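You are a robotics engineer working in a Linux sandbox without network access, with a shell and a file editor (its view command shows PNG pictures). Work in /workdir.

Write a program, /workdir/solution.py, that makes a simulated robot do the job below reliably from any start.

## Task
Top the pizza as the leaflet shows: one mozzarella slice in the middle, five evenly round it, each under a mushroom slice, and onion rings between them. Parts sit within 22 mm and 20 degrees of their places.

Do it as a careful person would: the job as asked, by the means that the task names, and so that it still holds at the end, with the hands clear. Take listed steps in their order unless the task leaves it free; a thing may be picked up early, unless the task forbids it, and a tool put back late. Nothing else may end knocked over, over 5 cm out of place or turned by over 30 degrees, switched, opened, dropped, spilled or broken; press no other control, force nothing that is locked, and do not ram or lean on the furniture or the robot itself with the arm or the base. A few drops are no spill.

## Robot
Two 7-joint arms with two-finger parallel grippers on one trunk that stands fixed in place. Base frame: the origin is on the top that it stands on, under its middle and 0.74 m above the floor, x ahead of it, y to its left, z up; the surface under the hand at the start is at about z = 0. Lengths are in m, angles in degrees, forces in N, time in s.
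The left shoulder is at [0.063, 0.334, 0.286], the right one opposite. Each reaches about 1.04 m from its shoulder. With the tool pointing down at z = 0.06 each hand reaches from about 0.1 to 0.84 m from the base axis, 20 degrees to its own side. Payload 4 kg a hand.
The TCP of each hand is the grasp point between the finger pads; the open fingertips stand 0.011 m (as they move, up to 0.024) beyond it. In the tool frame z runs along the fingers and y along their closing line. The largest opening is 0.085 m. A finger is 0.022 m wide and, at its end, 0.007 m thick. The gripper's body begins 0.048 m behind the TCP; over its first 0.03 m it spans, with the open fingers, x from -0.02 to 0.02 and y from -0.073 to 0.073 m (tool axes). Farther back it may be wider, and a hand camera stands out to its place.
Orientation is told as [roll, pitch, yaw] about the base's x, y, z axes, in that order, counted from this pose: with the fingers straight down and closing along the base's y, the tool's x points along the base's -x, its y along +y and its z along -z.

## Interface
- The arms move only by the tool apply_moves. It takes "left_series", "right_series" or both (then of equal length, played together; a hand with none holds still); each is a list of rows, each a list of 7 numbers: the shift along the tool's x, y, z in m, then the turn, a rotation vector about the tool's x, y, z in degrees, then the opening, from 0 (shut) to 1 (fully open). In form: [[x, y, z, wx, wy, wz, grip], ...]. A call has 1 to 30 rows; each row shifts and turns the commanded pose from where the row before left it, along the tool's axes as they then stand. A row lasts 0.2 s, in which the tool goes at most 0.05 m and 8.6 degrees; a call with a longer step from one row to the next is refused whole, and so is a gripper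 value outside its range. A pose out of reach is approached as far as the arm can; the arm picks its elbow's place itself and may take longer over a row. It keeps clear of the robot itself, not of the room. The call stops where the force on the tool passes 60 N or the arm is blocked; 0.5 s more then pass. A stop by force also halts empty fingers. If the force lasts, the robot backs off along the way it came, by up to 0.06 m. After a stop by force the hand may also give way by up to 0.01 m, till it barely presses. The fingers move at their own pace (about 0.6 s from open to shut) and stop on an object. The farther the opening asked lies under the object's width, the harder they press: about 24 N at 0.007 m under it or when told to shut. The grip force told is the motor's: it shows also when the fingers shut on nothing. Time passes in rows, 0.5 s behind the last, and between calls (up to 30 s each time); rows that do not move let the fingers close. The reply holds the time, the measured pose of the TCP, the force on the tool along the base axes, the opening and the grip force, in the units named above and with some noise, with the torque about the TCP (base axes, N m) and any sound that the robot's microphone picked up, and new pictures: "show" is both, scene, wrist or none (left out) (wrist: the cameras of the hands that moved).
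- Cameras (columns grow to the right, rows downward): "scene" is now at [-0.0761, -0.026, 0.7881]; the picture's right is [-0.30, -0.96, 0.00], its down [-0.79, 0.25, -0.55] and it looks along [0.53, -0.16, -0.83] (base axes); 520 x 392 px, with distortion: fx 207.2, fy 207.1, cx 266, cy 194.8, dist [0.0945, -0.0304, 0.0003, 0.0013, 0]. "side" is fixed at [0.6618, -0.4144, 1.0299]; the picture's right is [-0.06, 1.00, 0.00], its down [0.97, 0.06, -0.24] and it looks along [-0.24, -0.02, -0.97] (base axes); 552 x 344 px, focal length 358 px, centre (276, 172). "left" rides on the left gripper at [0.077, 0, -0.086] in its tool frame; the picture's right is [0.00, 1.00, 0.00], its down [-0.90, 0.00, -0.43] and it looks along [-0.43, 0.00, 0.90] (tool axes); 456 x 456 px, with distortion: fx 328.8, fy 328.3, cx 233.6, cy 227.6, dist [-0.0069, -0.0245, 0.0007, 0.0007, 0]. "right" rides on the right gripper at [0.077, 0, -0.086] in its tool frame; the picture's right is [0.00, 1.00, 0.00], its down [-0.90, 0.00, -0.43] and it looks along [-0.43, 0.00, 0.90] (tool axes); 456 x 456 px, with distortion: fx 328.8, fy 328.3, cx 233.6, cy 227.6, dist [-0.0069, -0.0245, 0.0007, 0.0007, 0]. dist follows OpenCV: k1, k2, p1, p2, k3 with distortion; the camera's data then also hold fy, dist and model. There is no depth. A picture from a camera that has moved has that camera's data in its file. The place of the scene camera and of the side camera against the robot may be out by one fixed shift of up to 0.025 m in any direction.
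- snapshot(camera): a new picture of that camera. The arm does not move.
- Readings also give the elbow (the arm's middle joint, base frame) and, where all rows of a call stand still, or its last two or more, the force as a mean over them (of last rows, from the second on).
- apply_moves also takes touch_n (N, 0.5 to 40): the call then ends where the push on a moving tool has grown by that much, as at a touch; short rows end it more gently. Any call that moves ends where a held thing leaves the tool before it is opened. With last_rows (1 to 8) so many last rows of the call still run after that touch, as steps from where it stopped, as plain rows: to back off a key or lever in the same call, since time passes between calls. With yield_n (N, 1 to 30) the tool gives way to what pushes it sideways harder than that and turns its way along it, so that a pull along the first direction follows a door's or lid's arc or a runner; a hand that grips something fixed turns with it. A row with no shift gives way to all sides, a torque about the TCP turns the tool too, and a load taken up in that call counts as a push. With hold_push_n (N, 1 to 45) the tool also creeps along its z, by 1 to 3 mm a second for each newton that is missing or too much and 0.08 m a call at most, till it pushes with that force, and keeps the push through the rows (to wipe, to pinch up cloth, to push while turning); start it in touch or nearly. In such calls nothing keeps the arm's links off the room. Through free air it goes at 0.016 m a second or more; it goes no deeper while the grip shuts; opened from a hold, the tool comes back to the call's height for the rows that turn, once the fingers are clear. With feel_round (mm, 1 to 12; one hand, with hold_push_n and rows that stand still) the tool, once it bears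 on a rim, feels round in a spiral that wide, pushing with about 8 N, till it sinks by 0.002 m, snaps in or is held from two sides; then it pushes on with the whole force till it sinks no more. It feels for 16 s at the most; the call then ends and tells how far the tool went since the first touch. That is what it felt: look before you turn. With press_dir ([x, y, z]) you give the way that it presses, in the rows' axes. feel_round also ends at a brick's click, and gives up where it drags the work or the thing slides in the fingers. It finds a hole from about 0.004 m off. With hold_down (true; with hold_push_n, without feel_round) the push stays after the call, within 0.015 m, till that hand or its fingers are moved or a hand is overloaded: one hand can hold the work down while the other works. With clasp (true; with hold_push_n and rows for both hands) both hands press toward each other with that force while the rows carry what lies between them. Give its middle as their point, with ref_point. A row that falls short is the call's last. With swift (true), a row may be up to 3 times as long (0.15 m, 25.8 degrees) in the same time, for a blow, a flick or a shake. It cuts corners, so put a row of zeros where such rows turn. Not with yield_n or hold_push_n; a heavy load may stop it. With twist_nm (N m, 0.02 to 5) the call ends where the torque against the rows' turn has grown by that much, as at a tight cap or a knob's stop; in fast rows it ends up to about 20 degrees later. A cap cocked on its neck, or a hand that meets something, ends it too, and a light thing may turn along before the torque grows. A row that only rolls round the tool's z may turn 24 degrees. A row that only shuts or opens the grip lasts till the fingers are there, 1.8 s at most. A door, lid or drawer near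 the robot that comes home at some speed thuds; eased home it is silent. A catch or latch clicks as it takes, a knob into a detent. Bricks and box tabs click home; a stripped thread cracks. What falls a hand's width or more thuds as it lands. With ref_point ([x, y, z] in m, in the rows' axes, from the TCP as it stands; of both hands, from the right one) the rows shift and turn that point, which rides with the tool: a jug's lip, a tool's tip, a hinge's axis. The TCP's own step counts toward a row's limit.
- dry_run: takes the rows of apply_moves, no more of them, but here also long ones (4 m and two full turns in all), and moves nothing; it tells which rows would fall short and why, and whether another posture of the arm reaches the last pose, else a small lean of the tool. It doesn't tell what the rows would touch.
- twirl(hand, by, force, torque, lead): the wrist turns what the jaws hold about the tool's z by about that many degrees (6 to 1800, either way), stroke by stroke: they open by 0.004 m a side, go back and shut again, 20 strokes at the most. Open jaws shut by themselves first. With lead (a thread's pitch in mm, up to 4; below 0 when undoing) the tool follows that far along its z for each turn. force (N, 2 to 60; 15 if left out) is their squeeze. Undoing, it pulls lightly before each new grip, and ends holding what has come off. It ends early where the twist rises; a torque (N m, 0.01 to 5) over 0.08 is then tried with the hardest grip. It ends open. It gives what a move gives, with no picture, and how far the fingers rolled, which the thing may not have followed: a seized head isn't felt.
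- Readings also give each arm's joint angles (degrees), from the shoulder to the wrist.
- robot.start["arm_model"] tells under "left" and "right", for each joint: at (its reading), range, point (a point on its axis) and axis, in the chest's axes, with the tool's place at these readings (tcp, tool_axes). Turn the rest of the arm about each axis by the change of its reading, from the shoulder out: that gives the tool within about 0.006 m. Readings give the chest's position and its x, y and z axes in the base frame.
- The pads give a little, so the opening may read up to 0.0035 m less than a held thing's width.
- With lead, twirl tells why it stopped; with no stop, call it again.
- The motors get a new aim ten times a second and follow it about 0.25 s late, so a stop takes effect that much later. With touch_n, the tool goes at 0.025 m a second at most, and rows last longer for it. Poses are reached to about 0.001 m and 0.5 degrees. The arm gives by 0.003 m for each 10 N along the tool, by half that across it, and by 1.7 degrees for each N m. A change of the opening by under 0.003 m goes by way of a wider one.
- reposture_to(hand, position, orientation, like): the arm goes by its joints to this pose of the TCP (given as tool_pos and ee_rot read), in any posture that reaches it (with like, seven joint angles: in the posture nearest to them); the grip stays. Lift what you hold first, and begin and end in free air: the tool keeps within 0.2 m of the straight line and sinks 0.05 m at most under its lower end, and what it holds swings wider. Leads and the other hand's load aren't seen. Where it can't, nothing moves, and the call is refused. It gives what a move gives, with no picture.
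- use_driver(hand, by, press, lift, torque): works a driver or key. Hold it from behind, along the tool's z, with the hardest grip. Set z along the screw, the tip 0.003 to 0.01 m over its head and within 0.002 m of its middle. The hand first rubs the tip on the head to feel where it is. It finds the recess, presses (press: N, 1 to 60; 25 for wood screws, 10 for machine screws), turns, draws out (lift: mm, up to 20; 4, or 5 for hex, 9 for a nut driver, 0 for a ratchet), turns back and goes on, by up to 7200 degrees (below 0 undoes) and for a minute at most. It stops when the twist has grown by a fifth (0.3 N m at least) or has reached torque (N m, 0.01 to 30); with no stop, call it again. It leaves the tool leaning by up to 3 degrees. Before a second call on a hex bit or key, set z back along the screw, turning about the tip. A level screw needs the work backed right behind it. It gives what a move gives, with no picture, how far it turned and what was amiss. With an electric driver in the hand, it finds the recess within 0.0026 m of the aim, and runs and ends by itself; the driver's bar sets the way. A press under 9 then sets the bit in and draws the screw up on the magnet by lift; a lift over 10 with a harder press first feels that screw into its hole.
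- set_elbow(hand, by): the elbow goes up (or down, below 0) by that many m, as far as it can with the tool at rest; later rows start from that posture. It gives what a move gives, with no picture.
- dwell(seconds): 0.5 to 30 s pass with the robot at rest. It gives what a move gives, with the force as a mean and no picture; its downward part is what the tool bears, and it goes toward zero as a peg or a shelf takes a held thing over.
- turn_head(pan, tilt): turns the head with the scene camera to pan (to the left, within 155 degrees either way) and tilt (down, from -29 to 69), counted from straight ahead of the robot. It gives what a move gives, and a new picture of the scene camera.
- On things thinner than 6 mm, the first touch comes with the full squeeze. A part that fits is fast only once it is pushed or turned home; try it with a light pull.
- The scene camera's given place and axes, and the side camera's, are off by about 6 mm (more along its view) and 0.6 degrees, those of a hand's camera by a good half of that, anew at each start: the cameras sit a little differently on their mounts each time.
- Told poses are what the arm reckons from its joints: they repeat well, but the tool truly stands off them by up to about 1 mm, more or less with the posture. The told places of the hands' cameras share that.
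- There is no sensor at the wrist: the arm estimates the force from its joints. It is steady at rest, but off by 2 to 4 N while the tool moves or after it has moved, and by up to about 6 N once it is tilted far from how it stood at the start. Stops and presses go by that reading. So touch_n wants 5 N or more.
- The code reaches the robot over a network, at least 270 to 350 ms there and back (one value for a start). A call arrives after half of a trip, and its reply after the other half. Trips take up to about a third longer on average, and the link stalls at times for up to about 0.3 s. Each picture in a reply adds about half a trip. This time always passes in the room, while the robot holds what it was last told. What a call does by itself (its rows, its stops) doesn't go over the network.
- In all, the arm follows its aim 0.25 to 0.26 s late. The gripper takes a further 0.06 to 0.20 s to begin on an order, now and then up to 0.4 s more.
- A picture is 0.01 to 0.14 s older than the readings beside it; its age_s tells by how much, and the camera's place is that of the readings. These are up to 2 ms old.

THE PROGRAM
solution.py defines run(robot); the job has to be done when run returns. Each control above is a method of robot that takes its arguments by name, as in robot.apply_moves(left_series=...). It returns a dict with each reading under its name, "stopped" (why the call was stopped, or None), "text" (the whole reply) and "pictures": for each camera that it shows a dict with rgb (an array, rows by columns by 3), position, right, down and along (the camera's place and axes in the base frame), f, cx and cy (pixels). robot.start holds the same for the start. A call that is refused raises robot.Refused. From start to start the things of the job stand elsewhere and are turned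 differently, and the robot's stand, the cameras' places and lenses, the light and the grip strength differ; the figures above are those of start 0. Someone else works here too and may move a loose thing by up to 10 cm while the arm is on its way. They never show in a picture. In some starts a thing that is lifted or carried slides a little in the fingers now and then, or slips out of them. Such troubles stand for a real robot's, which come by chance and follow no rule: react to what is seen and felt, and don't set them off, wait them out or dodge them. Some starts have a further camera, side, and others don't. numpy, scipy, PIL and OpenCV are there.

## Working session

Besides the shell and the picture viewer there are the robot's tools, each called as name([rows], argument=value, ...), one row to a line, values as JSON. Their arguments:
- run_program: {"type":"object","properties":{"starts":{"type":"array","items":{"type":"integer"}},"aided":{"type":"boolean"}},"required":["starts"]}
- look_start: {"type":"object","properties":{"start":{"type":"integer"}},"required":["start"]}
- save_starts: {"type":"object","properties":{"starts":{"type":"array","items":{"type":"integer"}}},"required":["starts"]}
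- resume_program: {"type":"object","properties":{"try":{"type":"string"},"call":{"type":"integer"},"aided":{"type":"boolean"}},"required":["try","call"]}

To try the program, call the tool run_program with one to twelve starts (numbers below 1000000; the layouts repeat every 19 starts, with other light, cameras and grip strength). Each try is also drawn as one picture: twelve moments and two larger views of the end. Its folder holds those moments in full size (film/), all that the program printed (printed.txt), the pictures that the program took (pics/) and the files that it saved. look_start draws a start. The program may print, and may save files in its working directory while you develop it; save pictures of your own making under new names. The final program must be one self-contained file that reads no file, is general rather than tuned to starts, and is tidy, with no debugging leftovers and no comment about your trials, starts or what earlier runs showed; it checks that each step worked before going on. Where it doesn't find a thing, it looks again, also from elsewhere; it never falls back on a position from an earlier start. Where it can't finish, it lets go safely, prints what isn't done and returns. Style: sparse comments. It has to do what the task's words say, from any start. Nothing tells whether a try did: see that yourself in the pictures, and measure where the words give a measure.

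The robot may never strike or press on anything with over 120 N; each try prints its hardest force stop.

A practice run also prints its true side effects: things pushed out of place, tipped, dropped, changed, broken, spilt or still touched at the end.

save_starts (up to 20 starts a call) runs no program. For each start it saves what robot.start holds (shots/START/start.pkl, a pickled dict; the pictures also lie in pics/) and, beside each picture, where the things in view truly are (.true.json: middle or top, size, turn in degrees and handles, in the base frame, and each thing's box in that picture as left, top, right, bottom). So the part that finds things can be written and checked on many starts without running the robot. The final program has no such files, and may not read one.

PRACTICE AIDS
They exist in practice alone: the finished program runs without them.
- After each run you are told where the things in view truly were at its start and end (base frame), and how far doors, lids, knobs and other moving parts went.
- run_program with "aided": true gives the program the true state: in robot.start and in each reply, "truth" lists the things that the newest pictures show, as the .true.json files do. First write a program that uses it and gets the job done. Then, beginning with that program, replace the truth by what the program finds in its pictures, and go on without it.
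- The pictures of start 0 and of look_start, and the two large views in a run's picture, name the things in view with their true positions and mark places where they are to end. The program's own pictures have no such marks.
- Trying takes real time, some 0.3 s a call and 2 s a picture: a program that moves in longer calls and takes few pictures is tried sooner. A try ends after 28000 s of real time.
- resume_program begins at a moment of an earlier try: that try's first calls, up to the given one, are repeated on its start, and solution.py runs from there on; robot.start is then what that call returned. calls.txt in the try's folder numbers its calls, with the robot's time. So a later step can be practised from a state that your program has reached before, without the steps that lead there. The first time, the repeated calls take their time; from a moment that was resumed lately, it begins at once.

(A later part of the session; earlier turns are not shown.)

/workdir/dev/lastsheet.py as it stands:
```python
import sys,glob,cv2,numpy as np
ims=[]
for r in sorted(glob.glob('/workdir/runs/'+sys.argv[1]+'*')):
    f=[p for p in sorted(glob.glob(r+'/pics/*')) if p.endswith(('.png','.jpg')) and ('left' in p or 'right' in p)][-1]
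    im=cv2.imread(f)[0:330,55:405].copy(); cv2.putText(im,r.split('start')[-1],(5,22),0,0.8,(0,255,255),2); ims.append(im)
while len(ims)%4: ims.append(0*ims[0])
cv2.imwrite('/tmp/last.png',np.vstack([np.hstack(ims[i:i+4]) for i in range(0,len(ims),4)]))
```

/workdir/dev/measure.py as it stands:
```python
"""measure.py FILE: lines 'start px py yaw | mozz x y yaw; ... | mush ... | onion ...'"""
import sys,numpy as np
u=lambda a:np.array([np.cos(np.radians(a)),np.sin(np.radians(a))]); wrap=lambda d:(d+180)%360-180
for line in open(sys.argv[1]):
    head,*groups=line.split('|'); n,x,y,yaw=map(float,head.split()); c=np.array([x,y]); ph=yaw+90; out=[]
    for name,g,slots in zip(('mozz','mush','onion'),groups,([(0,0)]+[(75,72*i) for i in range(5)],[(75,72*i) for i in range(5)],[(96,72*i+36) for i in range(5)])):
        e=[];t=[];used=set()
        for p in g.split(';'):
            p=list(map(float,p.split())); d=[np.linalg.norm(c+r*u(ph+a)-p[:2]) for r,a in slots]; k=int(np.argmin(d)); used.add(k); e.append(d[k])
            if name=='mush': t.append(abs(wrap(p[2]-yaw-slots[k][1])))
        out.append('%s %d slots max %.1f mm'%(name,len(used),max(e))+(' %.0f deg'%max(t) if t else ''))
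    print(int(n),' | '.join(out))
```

run_program(starts=[119,120,121,122,123,124,125,126,127,128])

```text
start 119: the program ran to its end; ended at 496 s after 211 calls; force stops 0; side effects: none; picture: runs/039_start119/film.png
truly, at the start (base frame, m): pizza base middle [0.443, -0.231, 0.008], turned -46.0 degrees; mozzarella slice middle [0.147, -0.066, 0.017], turned 157.0 degrees; mozzarella slice middle [0.212, -0.125, 0.017], turned -136.0 degrees; mozzarella slice middle [0.208, 0.001, 0.017], turned -69.0 degrees; mozzarella slice middle [0.272, -0.059, 0.017], turned -2.0 degrees; mozzarella slice middle [0.269, 0.067, 0.017], turned 65.0 degrees; mozzarella slice middle [0.333, 0.007, 0.017], turned 132.0 degrees; mushroom slice middle [0.526, -0.438, 0.017], turned 155.0 degrees; mushroom slice middle [0.574, -0.486, 0.017], turned -138.0 degrees; mushroom slice middle [0.622, -0.535, 0.017], turned -71.0 degrees; mushroom slice middle [0.577, -0.388, 0.017], turned -4.0 degrees; mushroom slice middle [0.626, -0.436, 0.017], turned 63.0 degrees; onion ring middle [0.628, -0.337, 0.017], turned 155.0 degrees; onion ring middle [0.676, -0.385, 0.017], turned -138.0 degrees; onion ring middle [0.724, -0.433, 0.017], turned -71.0 degrees; onion ring middle [0.679, -0.286, 0.017], turned -4.0 degrees
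truly, at the end (base frame, m): pizza base middle [0.443, -0.231, 0.008], turned -46.0 degrees; mozzarella slice middle [0.51, -0.265, 0.015], turned -43.0 degrees; mozzarella slice middle [0.409, -0.165, 0.015], turned -49.0 degrees; mozzarella slice middle [0.497, -0.18, 0.015], turned -45.0 degrees; mozzarella slice middle [0.436, -0.228, 0.015], turned -43.0 degrees; mozzarella slice middle [0.43, -0.304, 0.015], turned -47.0 degrees; mozzarella slice middle [0.369, -0.241, 0.015], turned -50.0 degrees; mushroom slice middle [0.43, -0.306, 0.024], turned 170.0 degrees; mushroom slice middle [0.508, -0.266, 0.024], turned -118.0 degrees; mushroom slice middle [0.496, -0.179, 0.024], turned -46.0 degrees; mushroom slice middle [0.408, -0.163, 0.024], turned 26.0 degrees; mushroom slice middle [0.369, -0.24, 0.024], turned 98.0 degrees; onion ring middle [0.459, -0.137, 0.015], turned 172.0 degrees; onion ring middle [0.485, -0.317, 0.015], turned -120.0 degrees; onion ring middle [0.373, -0.297, 0.015], turned -81.0 degrees; onion ring middle [0.537, -0.217, 0.015], turned 6.0 degrees
The mozzarella slice slipped out of the fingers; looking for it.
The mushroom slice was not found as expected; looking again.
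The pizza is topped.

start 120: the program ran to its end; ended at 516 s after 209 calls; force stops 0; side effects: none; picture: runs/039_start120/film.png
truly, at the start (base frame, m): pizza base middle [0.354, 0.031, 0.008], turned -93.0 degrees; mozzarella slice middle [0.258, 0.354, 0.017], turned 108.0 degrees; mozzarella slice middle [0.256, 0.266, 0.017], turned 175.0 degrees; mozzarella slice middle [0.348, 0.352, 0.017], turned -118.0 degrees; mozzarella slice middle [0.346, 0.264, 0.017], turned -51.0 degrees; mozzarella slice middle [0.438, 0.349, 0.017], turned 16.0 degrees; mozzarella slice middle [0.435, 0.261, 0.017], turned 83.0 degrees; mushroom slice middle [0.265, -0.19, 0.017], turned 109.0 degrees; mushroom slice middle [0.263, -0.258, 0.017], turned 176.0 degrees; mushroom slice middle [0.261, -0.326, 0.017], turned -117.0 degrees; mushroom slice middle [0.336, -0.193, 0.017], turned -50.0 degrees; mushroom slice middle [0.335, -0.261, 0.017], turned 17.0 degrees; onion ring middle [0.409, -0.194, 0.017], turned 109.0 degrees; onion ring middle [0.407, -0.262, 0.017], turned 176.0 degrees; onion ring middle [0.405, -0.33, 0.017], turned -117.0 degrees; onion ring middle [0.481, -0.196, 0.017], turned -50.0 degrees
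truly, at the end (base frame, m): pizza base middle [0.354, 0.031, 0.008], turned -93.0 degrees; mozzarella slice middle [0.294, -0.011, 0.015], turned -95.0 degrees; mozzarella slice middle [0.378, 0.102, 0.015], turned -88.0 degrees; mozzarella slice middle [0.43, 0.032, 0.015], turned -86.0 degrees; mozzarella slice middle [0.353, 0.033, 0.015], turned -88.0 degrees; mozzarella slice middle [0.293, 0.077, 0.015], turned -87.0 degrees; mozzarella slice middle [0.377, -0.04, 0.015], turned -89.0 degrees; mushroom slice middle [0.293, -0.011, 0.024], turned 125.0 degrees; mushroom slice middle [0.376, -0.04, 0.024], turned -162.0 degrees; mushroom slice middle [0.43, 0.03, 0.024], turned -90.0 degrees; mushroom slice middle [0.378, 0.103, 0.024], turned -18.0 degrees; mushroom slice middle [0.293, 0.076, 0.024], turned 53.0 degrees; onion ring middle [0.258, 0.032, 0.015], turned 155.0 degrees; onion ring middle [0.324, 0.124, 0.015], turned -153.0 degrees; onion ring middle [0.433, -0.025, 0.015], turned -79.0 degrees; onion ring middle [0.431, 0.088, 0.015], turned 17.0 degrees
The pizza is topped.

start 121: the program ran to its end; ended at 546 s after 228 calls; force stops 0; side effects: none; picture: runs/039_start121/film.png
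truly, at the start (base frame, m): pizza base middle [0.341, 0.032, 0.008], turned -90.0 degrees; mozzarella slice middle [0.257, 0.349, 0.017], turned 115.0 degrees; mozzarella slice middle [0.264, 0.261, 0.017], turned -178.0 degrees; mozzarella slice middle [0.347, 0.356, 0.017], turned -111.0 degrees; mozzarella slice middle [0.354, 0.269, 0.017], turned -44.0 degrees; mozzarella slice middle [0.436, 0.364, 0.017], turned 23.0 degrees; mozzarella slice middle [0.444, 0.276, 0.017], turned 90.0 degrees; mushroom slice middle [0.263, -0.182, 0.017], turned 110.0 degrees; mushroom slice middle [0.262, -0.249, 0.017], turned 177.0 degrees; mushroom slice middle [0.262, -0.318, 0.017], turned -116.0 degrees; mushroom slice middle [0.334, -0.182, 0.017], turned -49.0 degrees; mushroom slice middle [0.334, -0.25, 0.017], turned 18.0 degrees; onion ring middle [0.406, -0.182, 0.017], turned 110.0 degrees; onion ring middle [0.406, -0.25, 0.017], turned 177.0 degrees; onion ring middle [0.406, -0.318, 0.017], turned -116.0 degrees; onion ring middle [0.478, -0.182, 0.017], turned -49.0 degrees
truly, at the end (base frame, m): pizza base middle [0.341, 0.032, 0.008], turned -90.0 degrees; mozzarella slice middle [0.283, -0.011, 0.015], turned -93.0 degrees; mozzarella slice middle [0.366, 0.102, 0.015], turned -94.0 degrees; mozzarella slice middle [0.417, 0.031, 0.015], turned -87.0 degrees; mozzarella slice middle [0.342, 0.033, 0.015], turned -93.0 degrees; mozzarella slice middle [0.281, 0.079, 0.015], turned -95.0 degrees; mozzarella slice middle [0.363, -0.039, 0.015], turned -86.0 degrees; mushroom slice middle [0.281, -0.012, 0.024], turned 125.0 degrees; mushroom slice middle [0.365, -0.04, 0.024], turned -163.0 degrees; mushroom slice middle [0.416, 0.032, 0.024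], turned -91.0 degrees; mushroom slice middle [0.366, 0.102, 0.024], turned -19.0 degrees; mushroom slice middle [0.282, 0.078, 0.024], turned 53.0 degrees; onion ring middle [0.312, -0.059, 0.015], turned 122.0 degrees; onion ring middle [0.248, 0.032, 0.015], turned -128.0 degrees; onion ring middle [0.42, 0.087, 0.015], turned 18.0 degrees; onion ring middle [0.418, -0.025, 0.015], turned -40.0 degrees
The mozzarella slice slipped out of the fingers; looking for it.
The onion ring slipped out of the fingers; looking for it.
The pizza is topped.

start 122: the program ran to its end; ended at 490 s after 201 calls; force stops 0; side effects: none; picture: runs/039_start122/film.png
truly, at the start (base frame, m): pizza base middle [0.354, 0.032, 0.008], turned -88.0 degrees; mozzarella slice middle [0.27, 0.352, 0.017], turned 107.0 degrees; mozzarella slice middle [0.264, 0.264, 0.017], turned 174.0 degrees; mozzarella slice middle [0.36, 0.346, 0.017], turned -119.0 degrees; mozzarella slice middle [0.354, 0.258, 0.017], turned -52.0 degrees; mozzarella slice middle [0.449, 0.341, 0.017], turned 15.0 degrees; mozzarella slice middle [0.444, 0.253, 0.017], turned 82.0 degrees; mushroom slice middle [0.262, -0.182, 0.017], turned 110.0 degrees; mushroom slice middle [0.262, -0.25, 0.017], turned 177.0 degrees; mushroom slice middle [0.262, -0.318, 0.017], turned -116.0 degrees; mushroom slice middle [0.334, -0.182, 0.017], turned -49.0 degrees; mushroom slice middle [0.334, -0.25, 0.017], turned 18.0 degrees; onion ring middle [0.406, -0.182, 0.017], turned 110.0 degrees; onion ring middle [0.406, -0.25, 0.017], turned 177.0 degrees; onion ring middle [0.406, -0.318, 0.017], turned -116.0 degrees; onion ring middle [0.478, -0.182, 0.017], turned -49.0 degrees
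truly, at the end (base frame, m): pizza base middle [0.353, 0.032, 0.008], turned -88.0 degrees; mozzarella slice middle [0.291, -0.011, 0.015], turned -87.0 degrees; mozzarella slice middle [0.377, 0.104, 0.015], turned -88.0 degrees; mozzarella slice middle [0.428, 0.031, 0.015], turned -96.0 degrees; mozzarella slice middle [0.353, 0.033, 0.015], turned -92.0 degrees; mozzarella slice middle [0.293, 0.076, 0.015], turned -93.0 degrees; mozzarella slice middle [0.376, -0.039, 0.015], turned -94.0 degrees; mushroom slice middle [0.292, -0.012, 0.024], turned 125.0 degrees; mushroom slice middle [0.376, -0.039, 0.024], turned -163.0 degrees; mushroom slice middle [0.428, 0.031, 0.024], turned -91.0 degrees; mushroom slice middle [0.377, 0.102, 0.024], turned -19.0 degrees; mushroom slice middle [0.295, 0.076, 0.024], turned 53.0 degrees; onion ring middle [0.433, 0.087, 0.015], turned 132.0 degrees; onion ring middle [0.323, -0.059, 0.015], turned -171.0 degrees; onion ring middle [0.256, 0.032, 0.015], turned -55.0 degrees; onion ring middle [0.43, -0.026, 0.015], turned -39.0 degrees
The pizza is topped.

start 123: the program ran to its end; ended at 573 s after 240 calls; force stops 0; side effects: none; picture: runs/039_start123/film.png
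truly, at the start (base frame, m): pizza base middle [0.382, -0.283, 0.008], turned -45.0 degrees; mozzarella slice middle [0.094, -0.125, 0.017], turned 159.0 degrees; mozzarella slice middle [0.161, -0.182, 0.017], turned -134.0 degrees; mozzarella slice middle [0.152, -0.056, 0.017], turned -67.0 degrees; mozzarella slice middle [0.219, -0.113, 0.017], turned 0.0 degrees; mozzarella slice middle [0.211, 0.012, 0.017], turned 67.0 degrees; mozzarella slice middle [0.278, -0.045, 0.017], turned 134.0 degrees; mushroom slice middle [0.456, -0.509, 0.017], turned 155.0 degrees; mushroom slice middle [0.503, -0.557, 0.017], turned -138.0 degrees; mushroom slice middle [0.551, -0.605, 0.017], turned -71.0 degrees; mushroom slice middle [0.506, -0.459, 0.017], turned -4.0 degrees; mushroom slice middle [0.555, -0.507, 0.017], turned 63.0 degrees; onion ring middle [0.557, -0.407, 0.017], turned 155.0 degrees; onion ring middle [0.605, -0.455, 0.017], turned -138.0 degrees; onion ring middle [0.653, -0.503, 0.017], turned -71.0 degrees; onion ring middle [0.608, -0.356, 0.017], turned -4.0 degrees
truly, at the end (base frame, m): pizza base middle [0.382, -0.283, 0.008], turned -45.0 degrees; mozzarella slice middle [0.448, -0.317, 0.015], turned -42.0 degrees; mozzarella slice middle [0.347, -0.215, 0.015], turned -46.0 degrees; mozzarella slice middle [0.434, -0.23, 0.015], turned -45.0 degrees; mozzarella slice middle [0.38, -0.285, 0.015], turned -42.0 degrees; mozzarella slice middle [0.307, -0.295, 0.015], turned -42.0 degrees; mozzarella slice middle [0.369, -0.356, 0.015], turned -47.0 degrees; mushroom slice middle [0.371, -0.358, 0.024], turned 171.0 degrees; mushroom slice middle [0.449, -0.318, 0.024], turned -117.0 degrees; mushroom slice middle [0.434, -0.23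, 0.024], turned -45.0 degrees; mushroom slice middle [0.348, -0.217, 0.024], turned 27.0 degrees; mushroom slice middle [0.308, -0.296, 0.024], turned 99.0 degrees; onion ring middle [0.396, -0.188, 0.015], turned 176.0 degrees; onion ring middle [0.425, -0.369, 0.015], turned -119.0 degrees; onion ring middle [0.314, -0.352, 0.015], turned -74.0 degrees; onion ring middle [0.476, -0.268, 0.015], turned 23.0 degrees
The mozzarella slice slipped out of the fingers; looking for it.
The mozzarella slice slipped out of the fingers; looking for it.
The mozzarella slice slipped out of the fingers; looking for it.
The mushroom slice was not found as expected; looking again.
The pizza is topped.

start 124: the program ran to its end; ended at 457 s after 196 calls; force stops 0; side effects: none; picture: runs/039_start124/film.png
truly, at the start (base frame, m): pizza base middle [0.4, -0.176, 0.008], turned -45.0 degrees; mozzarella slice middle [0.127, -0.01, 0.017], turned 156.0 degrees; mozzarella slice middle [0.191, -0.071, 0.017], turned -137.0 degrees; mozzarella slice middle [0.19, 0.055, 0.017], turned -70.0 degrees; mozzarella slice middle [0.253, -0.006, 0.017], turned -3.0 degrees; mozzarella slice middle [0.252, 0.12, 0.017], turned 64.0 degrees; mozzarella slice middle [0.315, 0.059, 0.017], turned 131.0 degrees; mushroom slice middle [0.502, -0.415, 0.017], turned 157.0 degrees; mushroom slice middle [0.551, -0.462, 0.017], turned -136.0 degrees; mushroom slice middle [0.6, -0.509, 0.017], turned -69.0 degrees; mushroom slice middle [0.551, -0.363, 0.017], turned -2.0 degrees; mushroom slice middle [0.601, -0.41, 0.017], turned 65.0 degrees; onion ring middle [0.601, -0.311, 0.017], turned 157.0 degrees; onion ring middle [0.65, -0.358, 0.017], turned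 -136.0 degrees; onion ring middle [0.699, -0.404, 0.017], turned -69.0 degrees; onion ring middle [0.65, -0.258, 0.017], turned -2.0 degrees
truly, at the end (base frame, m): pizza base middle [0.4, -0.176, 0.008], turned -45.0 degrees; mozzarella slice middle [0.465, -0.212, 0.015], turned -49.0 degrees; mozzarella slice middle [0.451, -0.123, 0.015], turned -45.0 degrees; mozzarella slice middle [0.398, -0.176, 0.015], turned -41.0 degrees; mozzarella slice middle [0.387, -0.25, 0.015], turned -47.0 degrees; mozzarella slice middle [0.365, -0.11, 0.015], turned 102.0 degrees; mozzarella slice middle [0.325, -0.187, 0.015], turned -48.0 degrees; mushroom slice middle [0.388, -0.248, 0.024], turned 170.0 degrees; mushroom slice middle [0.467, -0.211, 0.024], turned -118.0 degrees; mushroom slice middle [0.454, -0.123, 0.024], turned -46.0 degrees; mushroom slice middle [0.365, -0.109, 0.024], turned 26.0 degrees; mushroom slice middle [0.327, -0.186, 0.024], turned 99.0 degrees; onion ring middle [0.494, -0.161, 0.015], turned -135.0 degrees; onion ring middle [0.416, -0.081, 0.015], turned -116.0 degrees; onion ring middle [0.333, -0.244, 0.015], turned -83.0 degrees; onion ring middle [0.444, -0.262, 0.015], turned 11.0 degrees
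The pizza is topped.

start 125: the program ran to its end; ended at 464 s after 196 calls; force stops 0; side effects: none; picture: runs/039_start125/film.png
truly, at the start (base frame, m): pizza base middle [0.43, -0.23, 0.008], turned -49.0 degrees; mozzarella slice middle [0.157, -0.056, 0.017], turned 159.0 degrees; mozzarella slice middle [0.223, -0.114, 0.017], turned -134.0 degrees; mozzarella slice middle [0.216, 0.012, 0.017], turned -67.0 degrees; mozzarella slice middle [0.282, -0.046, 0.017], turned 0.0 degrees; mozzarella slice middle [0.275, 0.08, 0.017], turned 67.0 degrees; mozzarella slice middle [0.342, 0.022, 0.017], turned 134.0 degrees; mushroom slice middle [0.532, -0.441, 0.017], turned 150.0 degrees; mushroom slice middle [0.575, -0.494, 0.017], turned -143.0 degrees; mushroom slice middle [0.618, -0.546, 0.017], turned -76.0 degrees; mushroom slice middle [0.587, -0.396, 0.017], turned -9.0 degrees; mushroom slice middle [0.631, -0.448, 0.017], turned 58.0 degrees; onion ring middle [0.642, -0.35, 0.017], turned 150.0 degrees; onion ring middle [0.686, -0.402, 0.017], turned -143.0 degrees; onion ring middle [0.729, -0.454, 0.017], turned -76.0 degrees; onion ring middle [0.697, -0.304, 0.017], turned -9.0 degrees
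truly, at the end (base frame, m): pizza base middle [0.43, -0.23, 0.008], turned -49.0 degrees; mozzarella slice middle [0.419, -0.305, 0.015], turned -44.0 degrees; mozzarella slice middle [0.396, -0.162, 0.015], turned -42.0 degrees; mozzarella slice middle [0.484, -0.175, 0.015], turned -39.0 degrees; mozzarella slice middle [0.43, -0.23, 0.015], turned -41.0 degrees; mozzarella slice middle [0.358, -0.243, 0.015], turned -41.0 degrees; mozzarella slice middle [0.498, -0.265, 0.015], turned -50.0 degrees; mushroom slice middle [0.419, -0.304, 0.024], turned 171.0 degrees; mushroom slice middle [0.499, -0.264, 0.024], turned -117.0 degrees; mushroom slice middle [0.483, -0.176, 0.024], turned -45.0 degrees; mushroom slice middle [0.395, -0.163, 0.024], turned 27.0 degrees; mushroom slice middle [0.358, -0.243, 0.024], turned 99.0 degrees; onion ring middle [0.446, -0.137, 0.015], turned 171.0 degrees; onion ring middle [0.475, -0.315, 0.015], turned -129.0 degrees; onion ring middle [0.345, -0.188, 0.015], turned -26.0 degrees; onion ring middle [0.525, -0.216, 0.015], turned -3.0 degrees
The pizza is topped.

start 126: the program ran to its end; ended at 516 s after 211 calls; force stops 0; side effects: none; picture: runs/039_start126/film.png
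truly, at the start (base frame, m): pizza base middle [0.36, 0.021, 0.008], turned -90.0 degrees; mozzarella slice middle [0.284, 0.358, 0.017], turned 108.0 degrees; mozzarella slice middle [0.281, 0.27, 0.017], turned 175.0 degrees; mozzarella slice middle [0.374, 0.355, 0.017], turned -118.0 degrees; mozzarella slice middle [0.371, 0.267, 0.017], turned -51.0 degrees; mozzarella slice middle [0.464, 0.352, 0.017], turned 16.0 degrees; mozzarella slice middle [0.461, 0.264, 0.017], turned 83.0 degrees; mushroom slice middle [0.258, -0.204, 0.017], turned 113.0 degrees; mushroom slice middle [0.26, -0.272, 0.017], turned 180.0 degrees; mushroom slice middle [0.263, -0.34, 0.017], turned -113.0 degrees; mushroom slice middle [0.329, -0.202, 0.017], turned -46.0 degrees; mushroom slice middle [0.332, -0.27, 0.017], turned 21.0 degrees; onion ring middle [0.401, -0.198, 0.017], turned 113.0 degrees; onion ring middle [0.404, -0.266, 0.017], turned 180.0 degrees; onion ring middle [0.407, -0.334, 0.017], turned -113.0 degrees; onion ring middle [0.473, -0.195, 0.017], turned -46.0 degrees
truly, at the end (base frame, m): pizza base middle [0.36, 0.021, 0.008], turned -90.0 degrees; mozzarella slice middle [0.3, -0.023, 0.015], turned -94.0 degrees; mozzarella slice middle [0.384, 0.092, 0.015], turned -91.0 degrees; mozzarella slice middle [0.435, 0.02, 0.015], turned -93.0 degrees; mozzarella slice middle [0.358, 0.023, 0.015], turned -89.0 degrees; mozzarella slice middle [0.301, 0.068, 0.015], turned -92.0 degrees; mozzarella slice middle [0.383, -0.049, 0.015], turned -93.0 degrees; mushroom slice middle [0.299, -0.023, 0.024], turned 126.0 degrees; mushroom slice middle [0.381, -0.052, 0.024], turned -162.0 degrees; mushroom slice middle [0.436, 0.021, 0.024], turned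 -91.0 degrees; mushroom slice middle [0.383, 0.092, 0.024], turned -18.0 degrees; mushroom slice middle [0.299, 0.065, 0.024], turned 54.0 degrees; onion ring middle [0.331, 0.111, 0.015], turned 134.0 degrees; onion ring middle [0.438, 0.077, 0.015], turned -90.0 degrees; onion ring middle [0.437, -0.037, 0.015], turned -76.0 degrees; onion ring middle [0.329, -0.071, 0.015], turned -23.0 degrees
The onion ring was not found as expected; looking again.
The pizza is topped.

start 127: the program ran to its end; ended at 447 s after 193 calls; force stops 0; side effects: none; picture: runs/039_start127/film.png
truly, at the start (base frame, m): pizza base middle [0.336, -0.249, 0.008], turned -46.0 degrees; mozzarella slice middle [0.043, -0.113, 0.017], turned 155.0 degrees; mozzarella slice middle [0.105, -0.176, 0.017], turned -138.0 degrees; mozzarella slice middle [0.107, -0.05, 0.017], turned -71.0 degrees; mozzarella slice middle [0.169, -0.113, 0.017], turned -4.0 degrees; mozzarella slice middle [0.171, 0.013, 0.017], turned 63.0 degrees; mozzarella slice middle [0.233, -0.049, 0.017], turned 130.0 degrees; mushroom slice middle [0.428, -0.482, 0.017], turned 153.0 degrees; mushroom slice middle [0.474, -0.532, 0.017], turned -140.0 degrees; mushroom slice middle [0.52, -0.583, 0.017], turned -73.0 degrees; mushroom slice middle [0.481, -0.434, 0.017], turned -6.0 degrees; mushroom slice middle [0.528, -0.484, 0.017], turned 61.0 degrees; onion ring middle [0.534, -0.385, 0.017], turned 153.0 degrees; onion ring middle [0.58, -0.435, 0.017], turned -140.0 degrees; onion ring middle [0.626, -0.485, 0.017], turned -73.0 degrees; onion ring middle [0.587, -0.336, 0.017], turned -6.0 degrees
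truly, at the end (base frame, m): pizza base middle [0.336, -0.249, 0.008], turned -46.0 degrees; mozzarella slice middle [0.326, -0.322, 0.015], turned -50.0 degrees; mozzarella slice middle [0.388, -0.195, 0.015], turned -48.0 degrees; mozzarella slice middle [0.3, -0.182, 0.015], turned -38.0 degrees; mozzarella slice middle [0.403, -0.282, 0.015], turned -47.0 degrees; mozzarella slice middle [0.336, -0.25, 0.015], turned -49.0 degrees; mozzarella slice middle [0.263, -0.263, 0.015], turned -39.0 degrees; mushroom slice middle [0.325, -0.323, 0.024], turned 172.0 degrees; mushroom slice middle [0.405, -0.282, 0.024], turned -116.0 degrees; mushroom slice middle [0.387, -0.195, 0.024], turned -44.0 degrees; mushroom slice middle [0.302, -0.184, 0.024], turned 29.0 degrees; mushroom slice middle [0.262, -0.261, 0.024], turned 100.0 degrees; onion ring middle [0.382, -0.333, 0.015], turned 166.0 degrees; onion ring middle [0.429, -0.233, 0.015], turned -56.0 degrees; onion ring middle [0.249, -0.206, 0.015], turned -24.0 degrees; onion ring middle [0.269, -0.319, 0.015], turned -8.0 degrees
The pizza is topped.

start 128: the program ran to its end; ended at 512 s after 208 calls; force stops 0; side effects: none; picture: runs/039_start128/film.png
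truly, at the start (base frame, m): pizza base middle [0.404, -0.25, 0.008], turned -44.0 degrees; mozzarella slice middle [0.125, -0.083, 0.017], turned 153.0 degrees; mozzarella slice middle [0.185, -0.147, 0.017], turned -140.0 degrees; mozzarella slice middle [0.19, -0.021, 0.017], turned -73.0 degrees; mozzarella slice middle [0.251, -0.085, 0.017], turned -6.0 degrees; mozzarella slice middle [0.256, 0.041, 0.017], turned 61.0 degrees; mozzarella slice middle [0.316, -0.023, 0.017], turned 128.0 degrees; mushroom slice middle [0.491, -0.473, 0.017], turned 155.0 degrees; mushroom slice middle [0.538, -0.521, 0.017], turned -138.0 degrees; mushroom slice middle [0.586, -0.57, 0.017], turned -71.0 degrees; mushroom slice middle [0.542, -0.423, 0.017], turned -4.0 degrees; mushroom slice middle [0.59, -0.471, 0.017], turned 63.0 degrees; onion ring middle [0.593, -0.372, 0.017], turned 155.0 degrees; onion ring middle [0.641, -0.42, 0.017], turned -138.0 degrees; onion ring middle [0.689, -0.468, 0.017], turned -71.0 degrees; onion ring middle [0.643, -0.321, 0.017], turned -4.0 degrees
truly, at the end (base frame, m): pizza base middle [0.404, -0.25, 0.008], turned -44.0 degrees; mozzarella slice middle [0.393, -0.324, 0.015], turned -48.0 degrees; mozzarella slice middle [0.456, -0.196, 0.015], turned -42.0 degrees; mozzarella slice middle [0.33, -0.262, 0.015], turned -47.0 degrees; mozzarella slice middle [0.402, -0.254, 0.015], turned -47.0 degrees; mozzarella slice middle [0.37, -0.181, 0.015], turned -41.0 degrees; mozzarella slice middle [0.471, -0.282, 0.015], turned -50.0 degrees; mushroom slice middle [0.392, -0.324, 0.024], turned 171.0 degrees; mushroom slice middle [0.471, -0.284, 0.024], turned -117.0 degrees; mushroom slice middle [0.456, -0.197, 0.024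], turned -45.0 degrees; mushroom slice middle [0.37, -0.183, 0.024], turned 27.0 degrees; mushroom slice middle [0.331, -0.262, 0.024], turned 99.0 degrees; onion ring middle [0.337, -0.319, 0.015], turned 139.0 degrees; onion ring middle [0.448, -0.335, 0.015], turned -125.0 degrees; onion ring middle [0.318, -0.207, 0.015], turned -24.0 degrees; onion ring middle [0.499, -0.236, 0.015], turned 8.0 degrees
The mozzarella slice was not found as expected; looking again.
The pizza is topped.
```

```bash
cd /workdir && cat > dev/end039.txt <<'E'
119 443 -231 -46 | 510 -265;409 -165;497 -180;436 -228;430 -304;369 -241 | 430 -306 170;508 -266 -118;496 -179 -46;408 -163 26;369 -240 98 | 459 -137;485 -317;373 -297;537 -217
120 354 31 -93 | 294 -11;378 102;430 32;353 33;293 77;377 -40 | 293 -11 125;376 -40 -162;430 30 -90;378 103 -18;293 76 53 | 258 32;324 124;433 -25;431 88
121 341 32 -90 | 283 -11;366 102;417 31;342 33;281 79;363 -39 | 281 -12 125;365 -40 -163;416 32 -91;366 102 -19;282 78 53 | 312 -59;248 32;420 87;418 -25
122 353 32 -88 | 291 -11;377 104;428 31;353 33;293 76;376 -39 | 292 -12 125;376 -39 -163;428 31 -91;377 102 -19;295 76 53 | 433 87;323 -59;256 32;430 -26
123 382 -283 -45 | 448 -317;347 -215;434 -230;380 -285;307 -295;369 -356 | 371 -358 171;449 -318 -117;434 -230 -45;348 -217 27;308 -296 99 | 396 -188;425 -369;314 -352;476 -268
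124 400 -176 -45 | 465 -212;451 -123;398 -176;387 -250;365 -110;325 -187 | 388 -248 170;467 -211 -118;454 -123 -46;365 -109 26;327 -186 99 | 494 -161;416 -81;333 -244;444 -262
125 430 -230 -49 | 419 -305;396 -162;484 -175;430 -230;358 -243;498 -265 | 419 -304 171;499 -264 -117;483 -176 -45;395 -163 27;358 -243 99 | 446 -137;475 -315;345 -188;525 -216
126 360 21 -90 | 300 -23;384 92;435 20;358 23;301 68;383 -49 | 299 -23 126;381 -52 -162;436 21 -91;383 92 -18;299 65 54 | 331 111;438 77;437 -37;329 -71
127 336 -249 -46 | 326 -322;388 -195;300 -182;403 -282;336 -250;263 -263 | 325 -323 172;405 -282 -116;387 -195 -44;302 -184 29;262 -261 100 | 382 -333;429 -233;249 -206;269 -319
128 404 -250 -44 | 393 -324;456 -196;330 -262;402 -254;370 -181;471 -282 | 392 -324 171;471 -284 -117;456 -197 -45;370 -183 27;331 -262 99 | 337 -319;448 -335;318 -207;499 -236
E
python3 dev/measure.py dev/end039.txt; python3 dev/lastsheet.py 039
```

```text
119 mozz 6 slots max 7.6 mm | mush 5 slots max 2.2 mm 0 deg | onion 4 slots max 1.2 mm
120 mozz 6 slots max 5.0 mm | mush 5 slots max 3.5 mm 3 deg | onion 4 slots max 6.2 mm
121 mozz 6 slots max 3.0 mm | mush 5 slots max 2.5 mm 1 deg | onion 4 slots max 3.0 mm
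122 mozz 6 slots max 4.3 mm | mush 5 slots max 4.7 mm 3 deg | onion 4 slots max 6.0 mm
123 mozz 6 slots max 2.8 mm | mush 5 slots max 1.3 mm 0 deg | onion 4 slots max 1.1 mm
124 mozz 6 slots max 2.7 mm | mush 5 slots max 2.1 mm 1 deg | onion 4 slots max 1.0 mm
125 mozz 6 slots max 7.0 mm | mush 5 slots max 7.0 mm 4 deg | onion 4 slots max 8.2 mm
126 mozz 6 slots max 3.4 mm | mush 5 slots max 2.7 mm 1 deg | onion 4 slots max 1.7 mm
127 mozz 6 slots max 3.8 mm | mush 5 slots max 3.6 mm 3 deg | onion 4 slots max 4.5 mm
128 mozz 6 slots max 4.5 mm | mush 5 slots max 1.6 mm 1 deg | onion 4 slots max 2.7 mm
```

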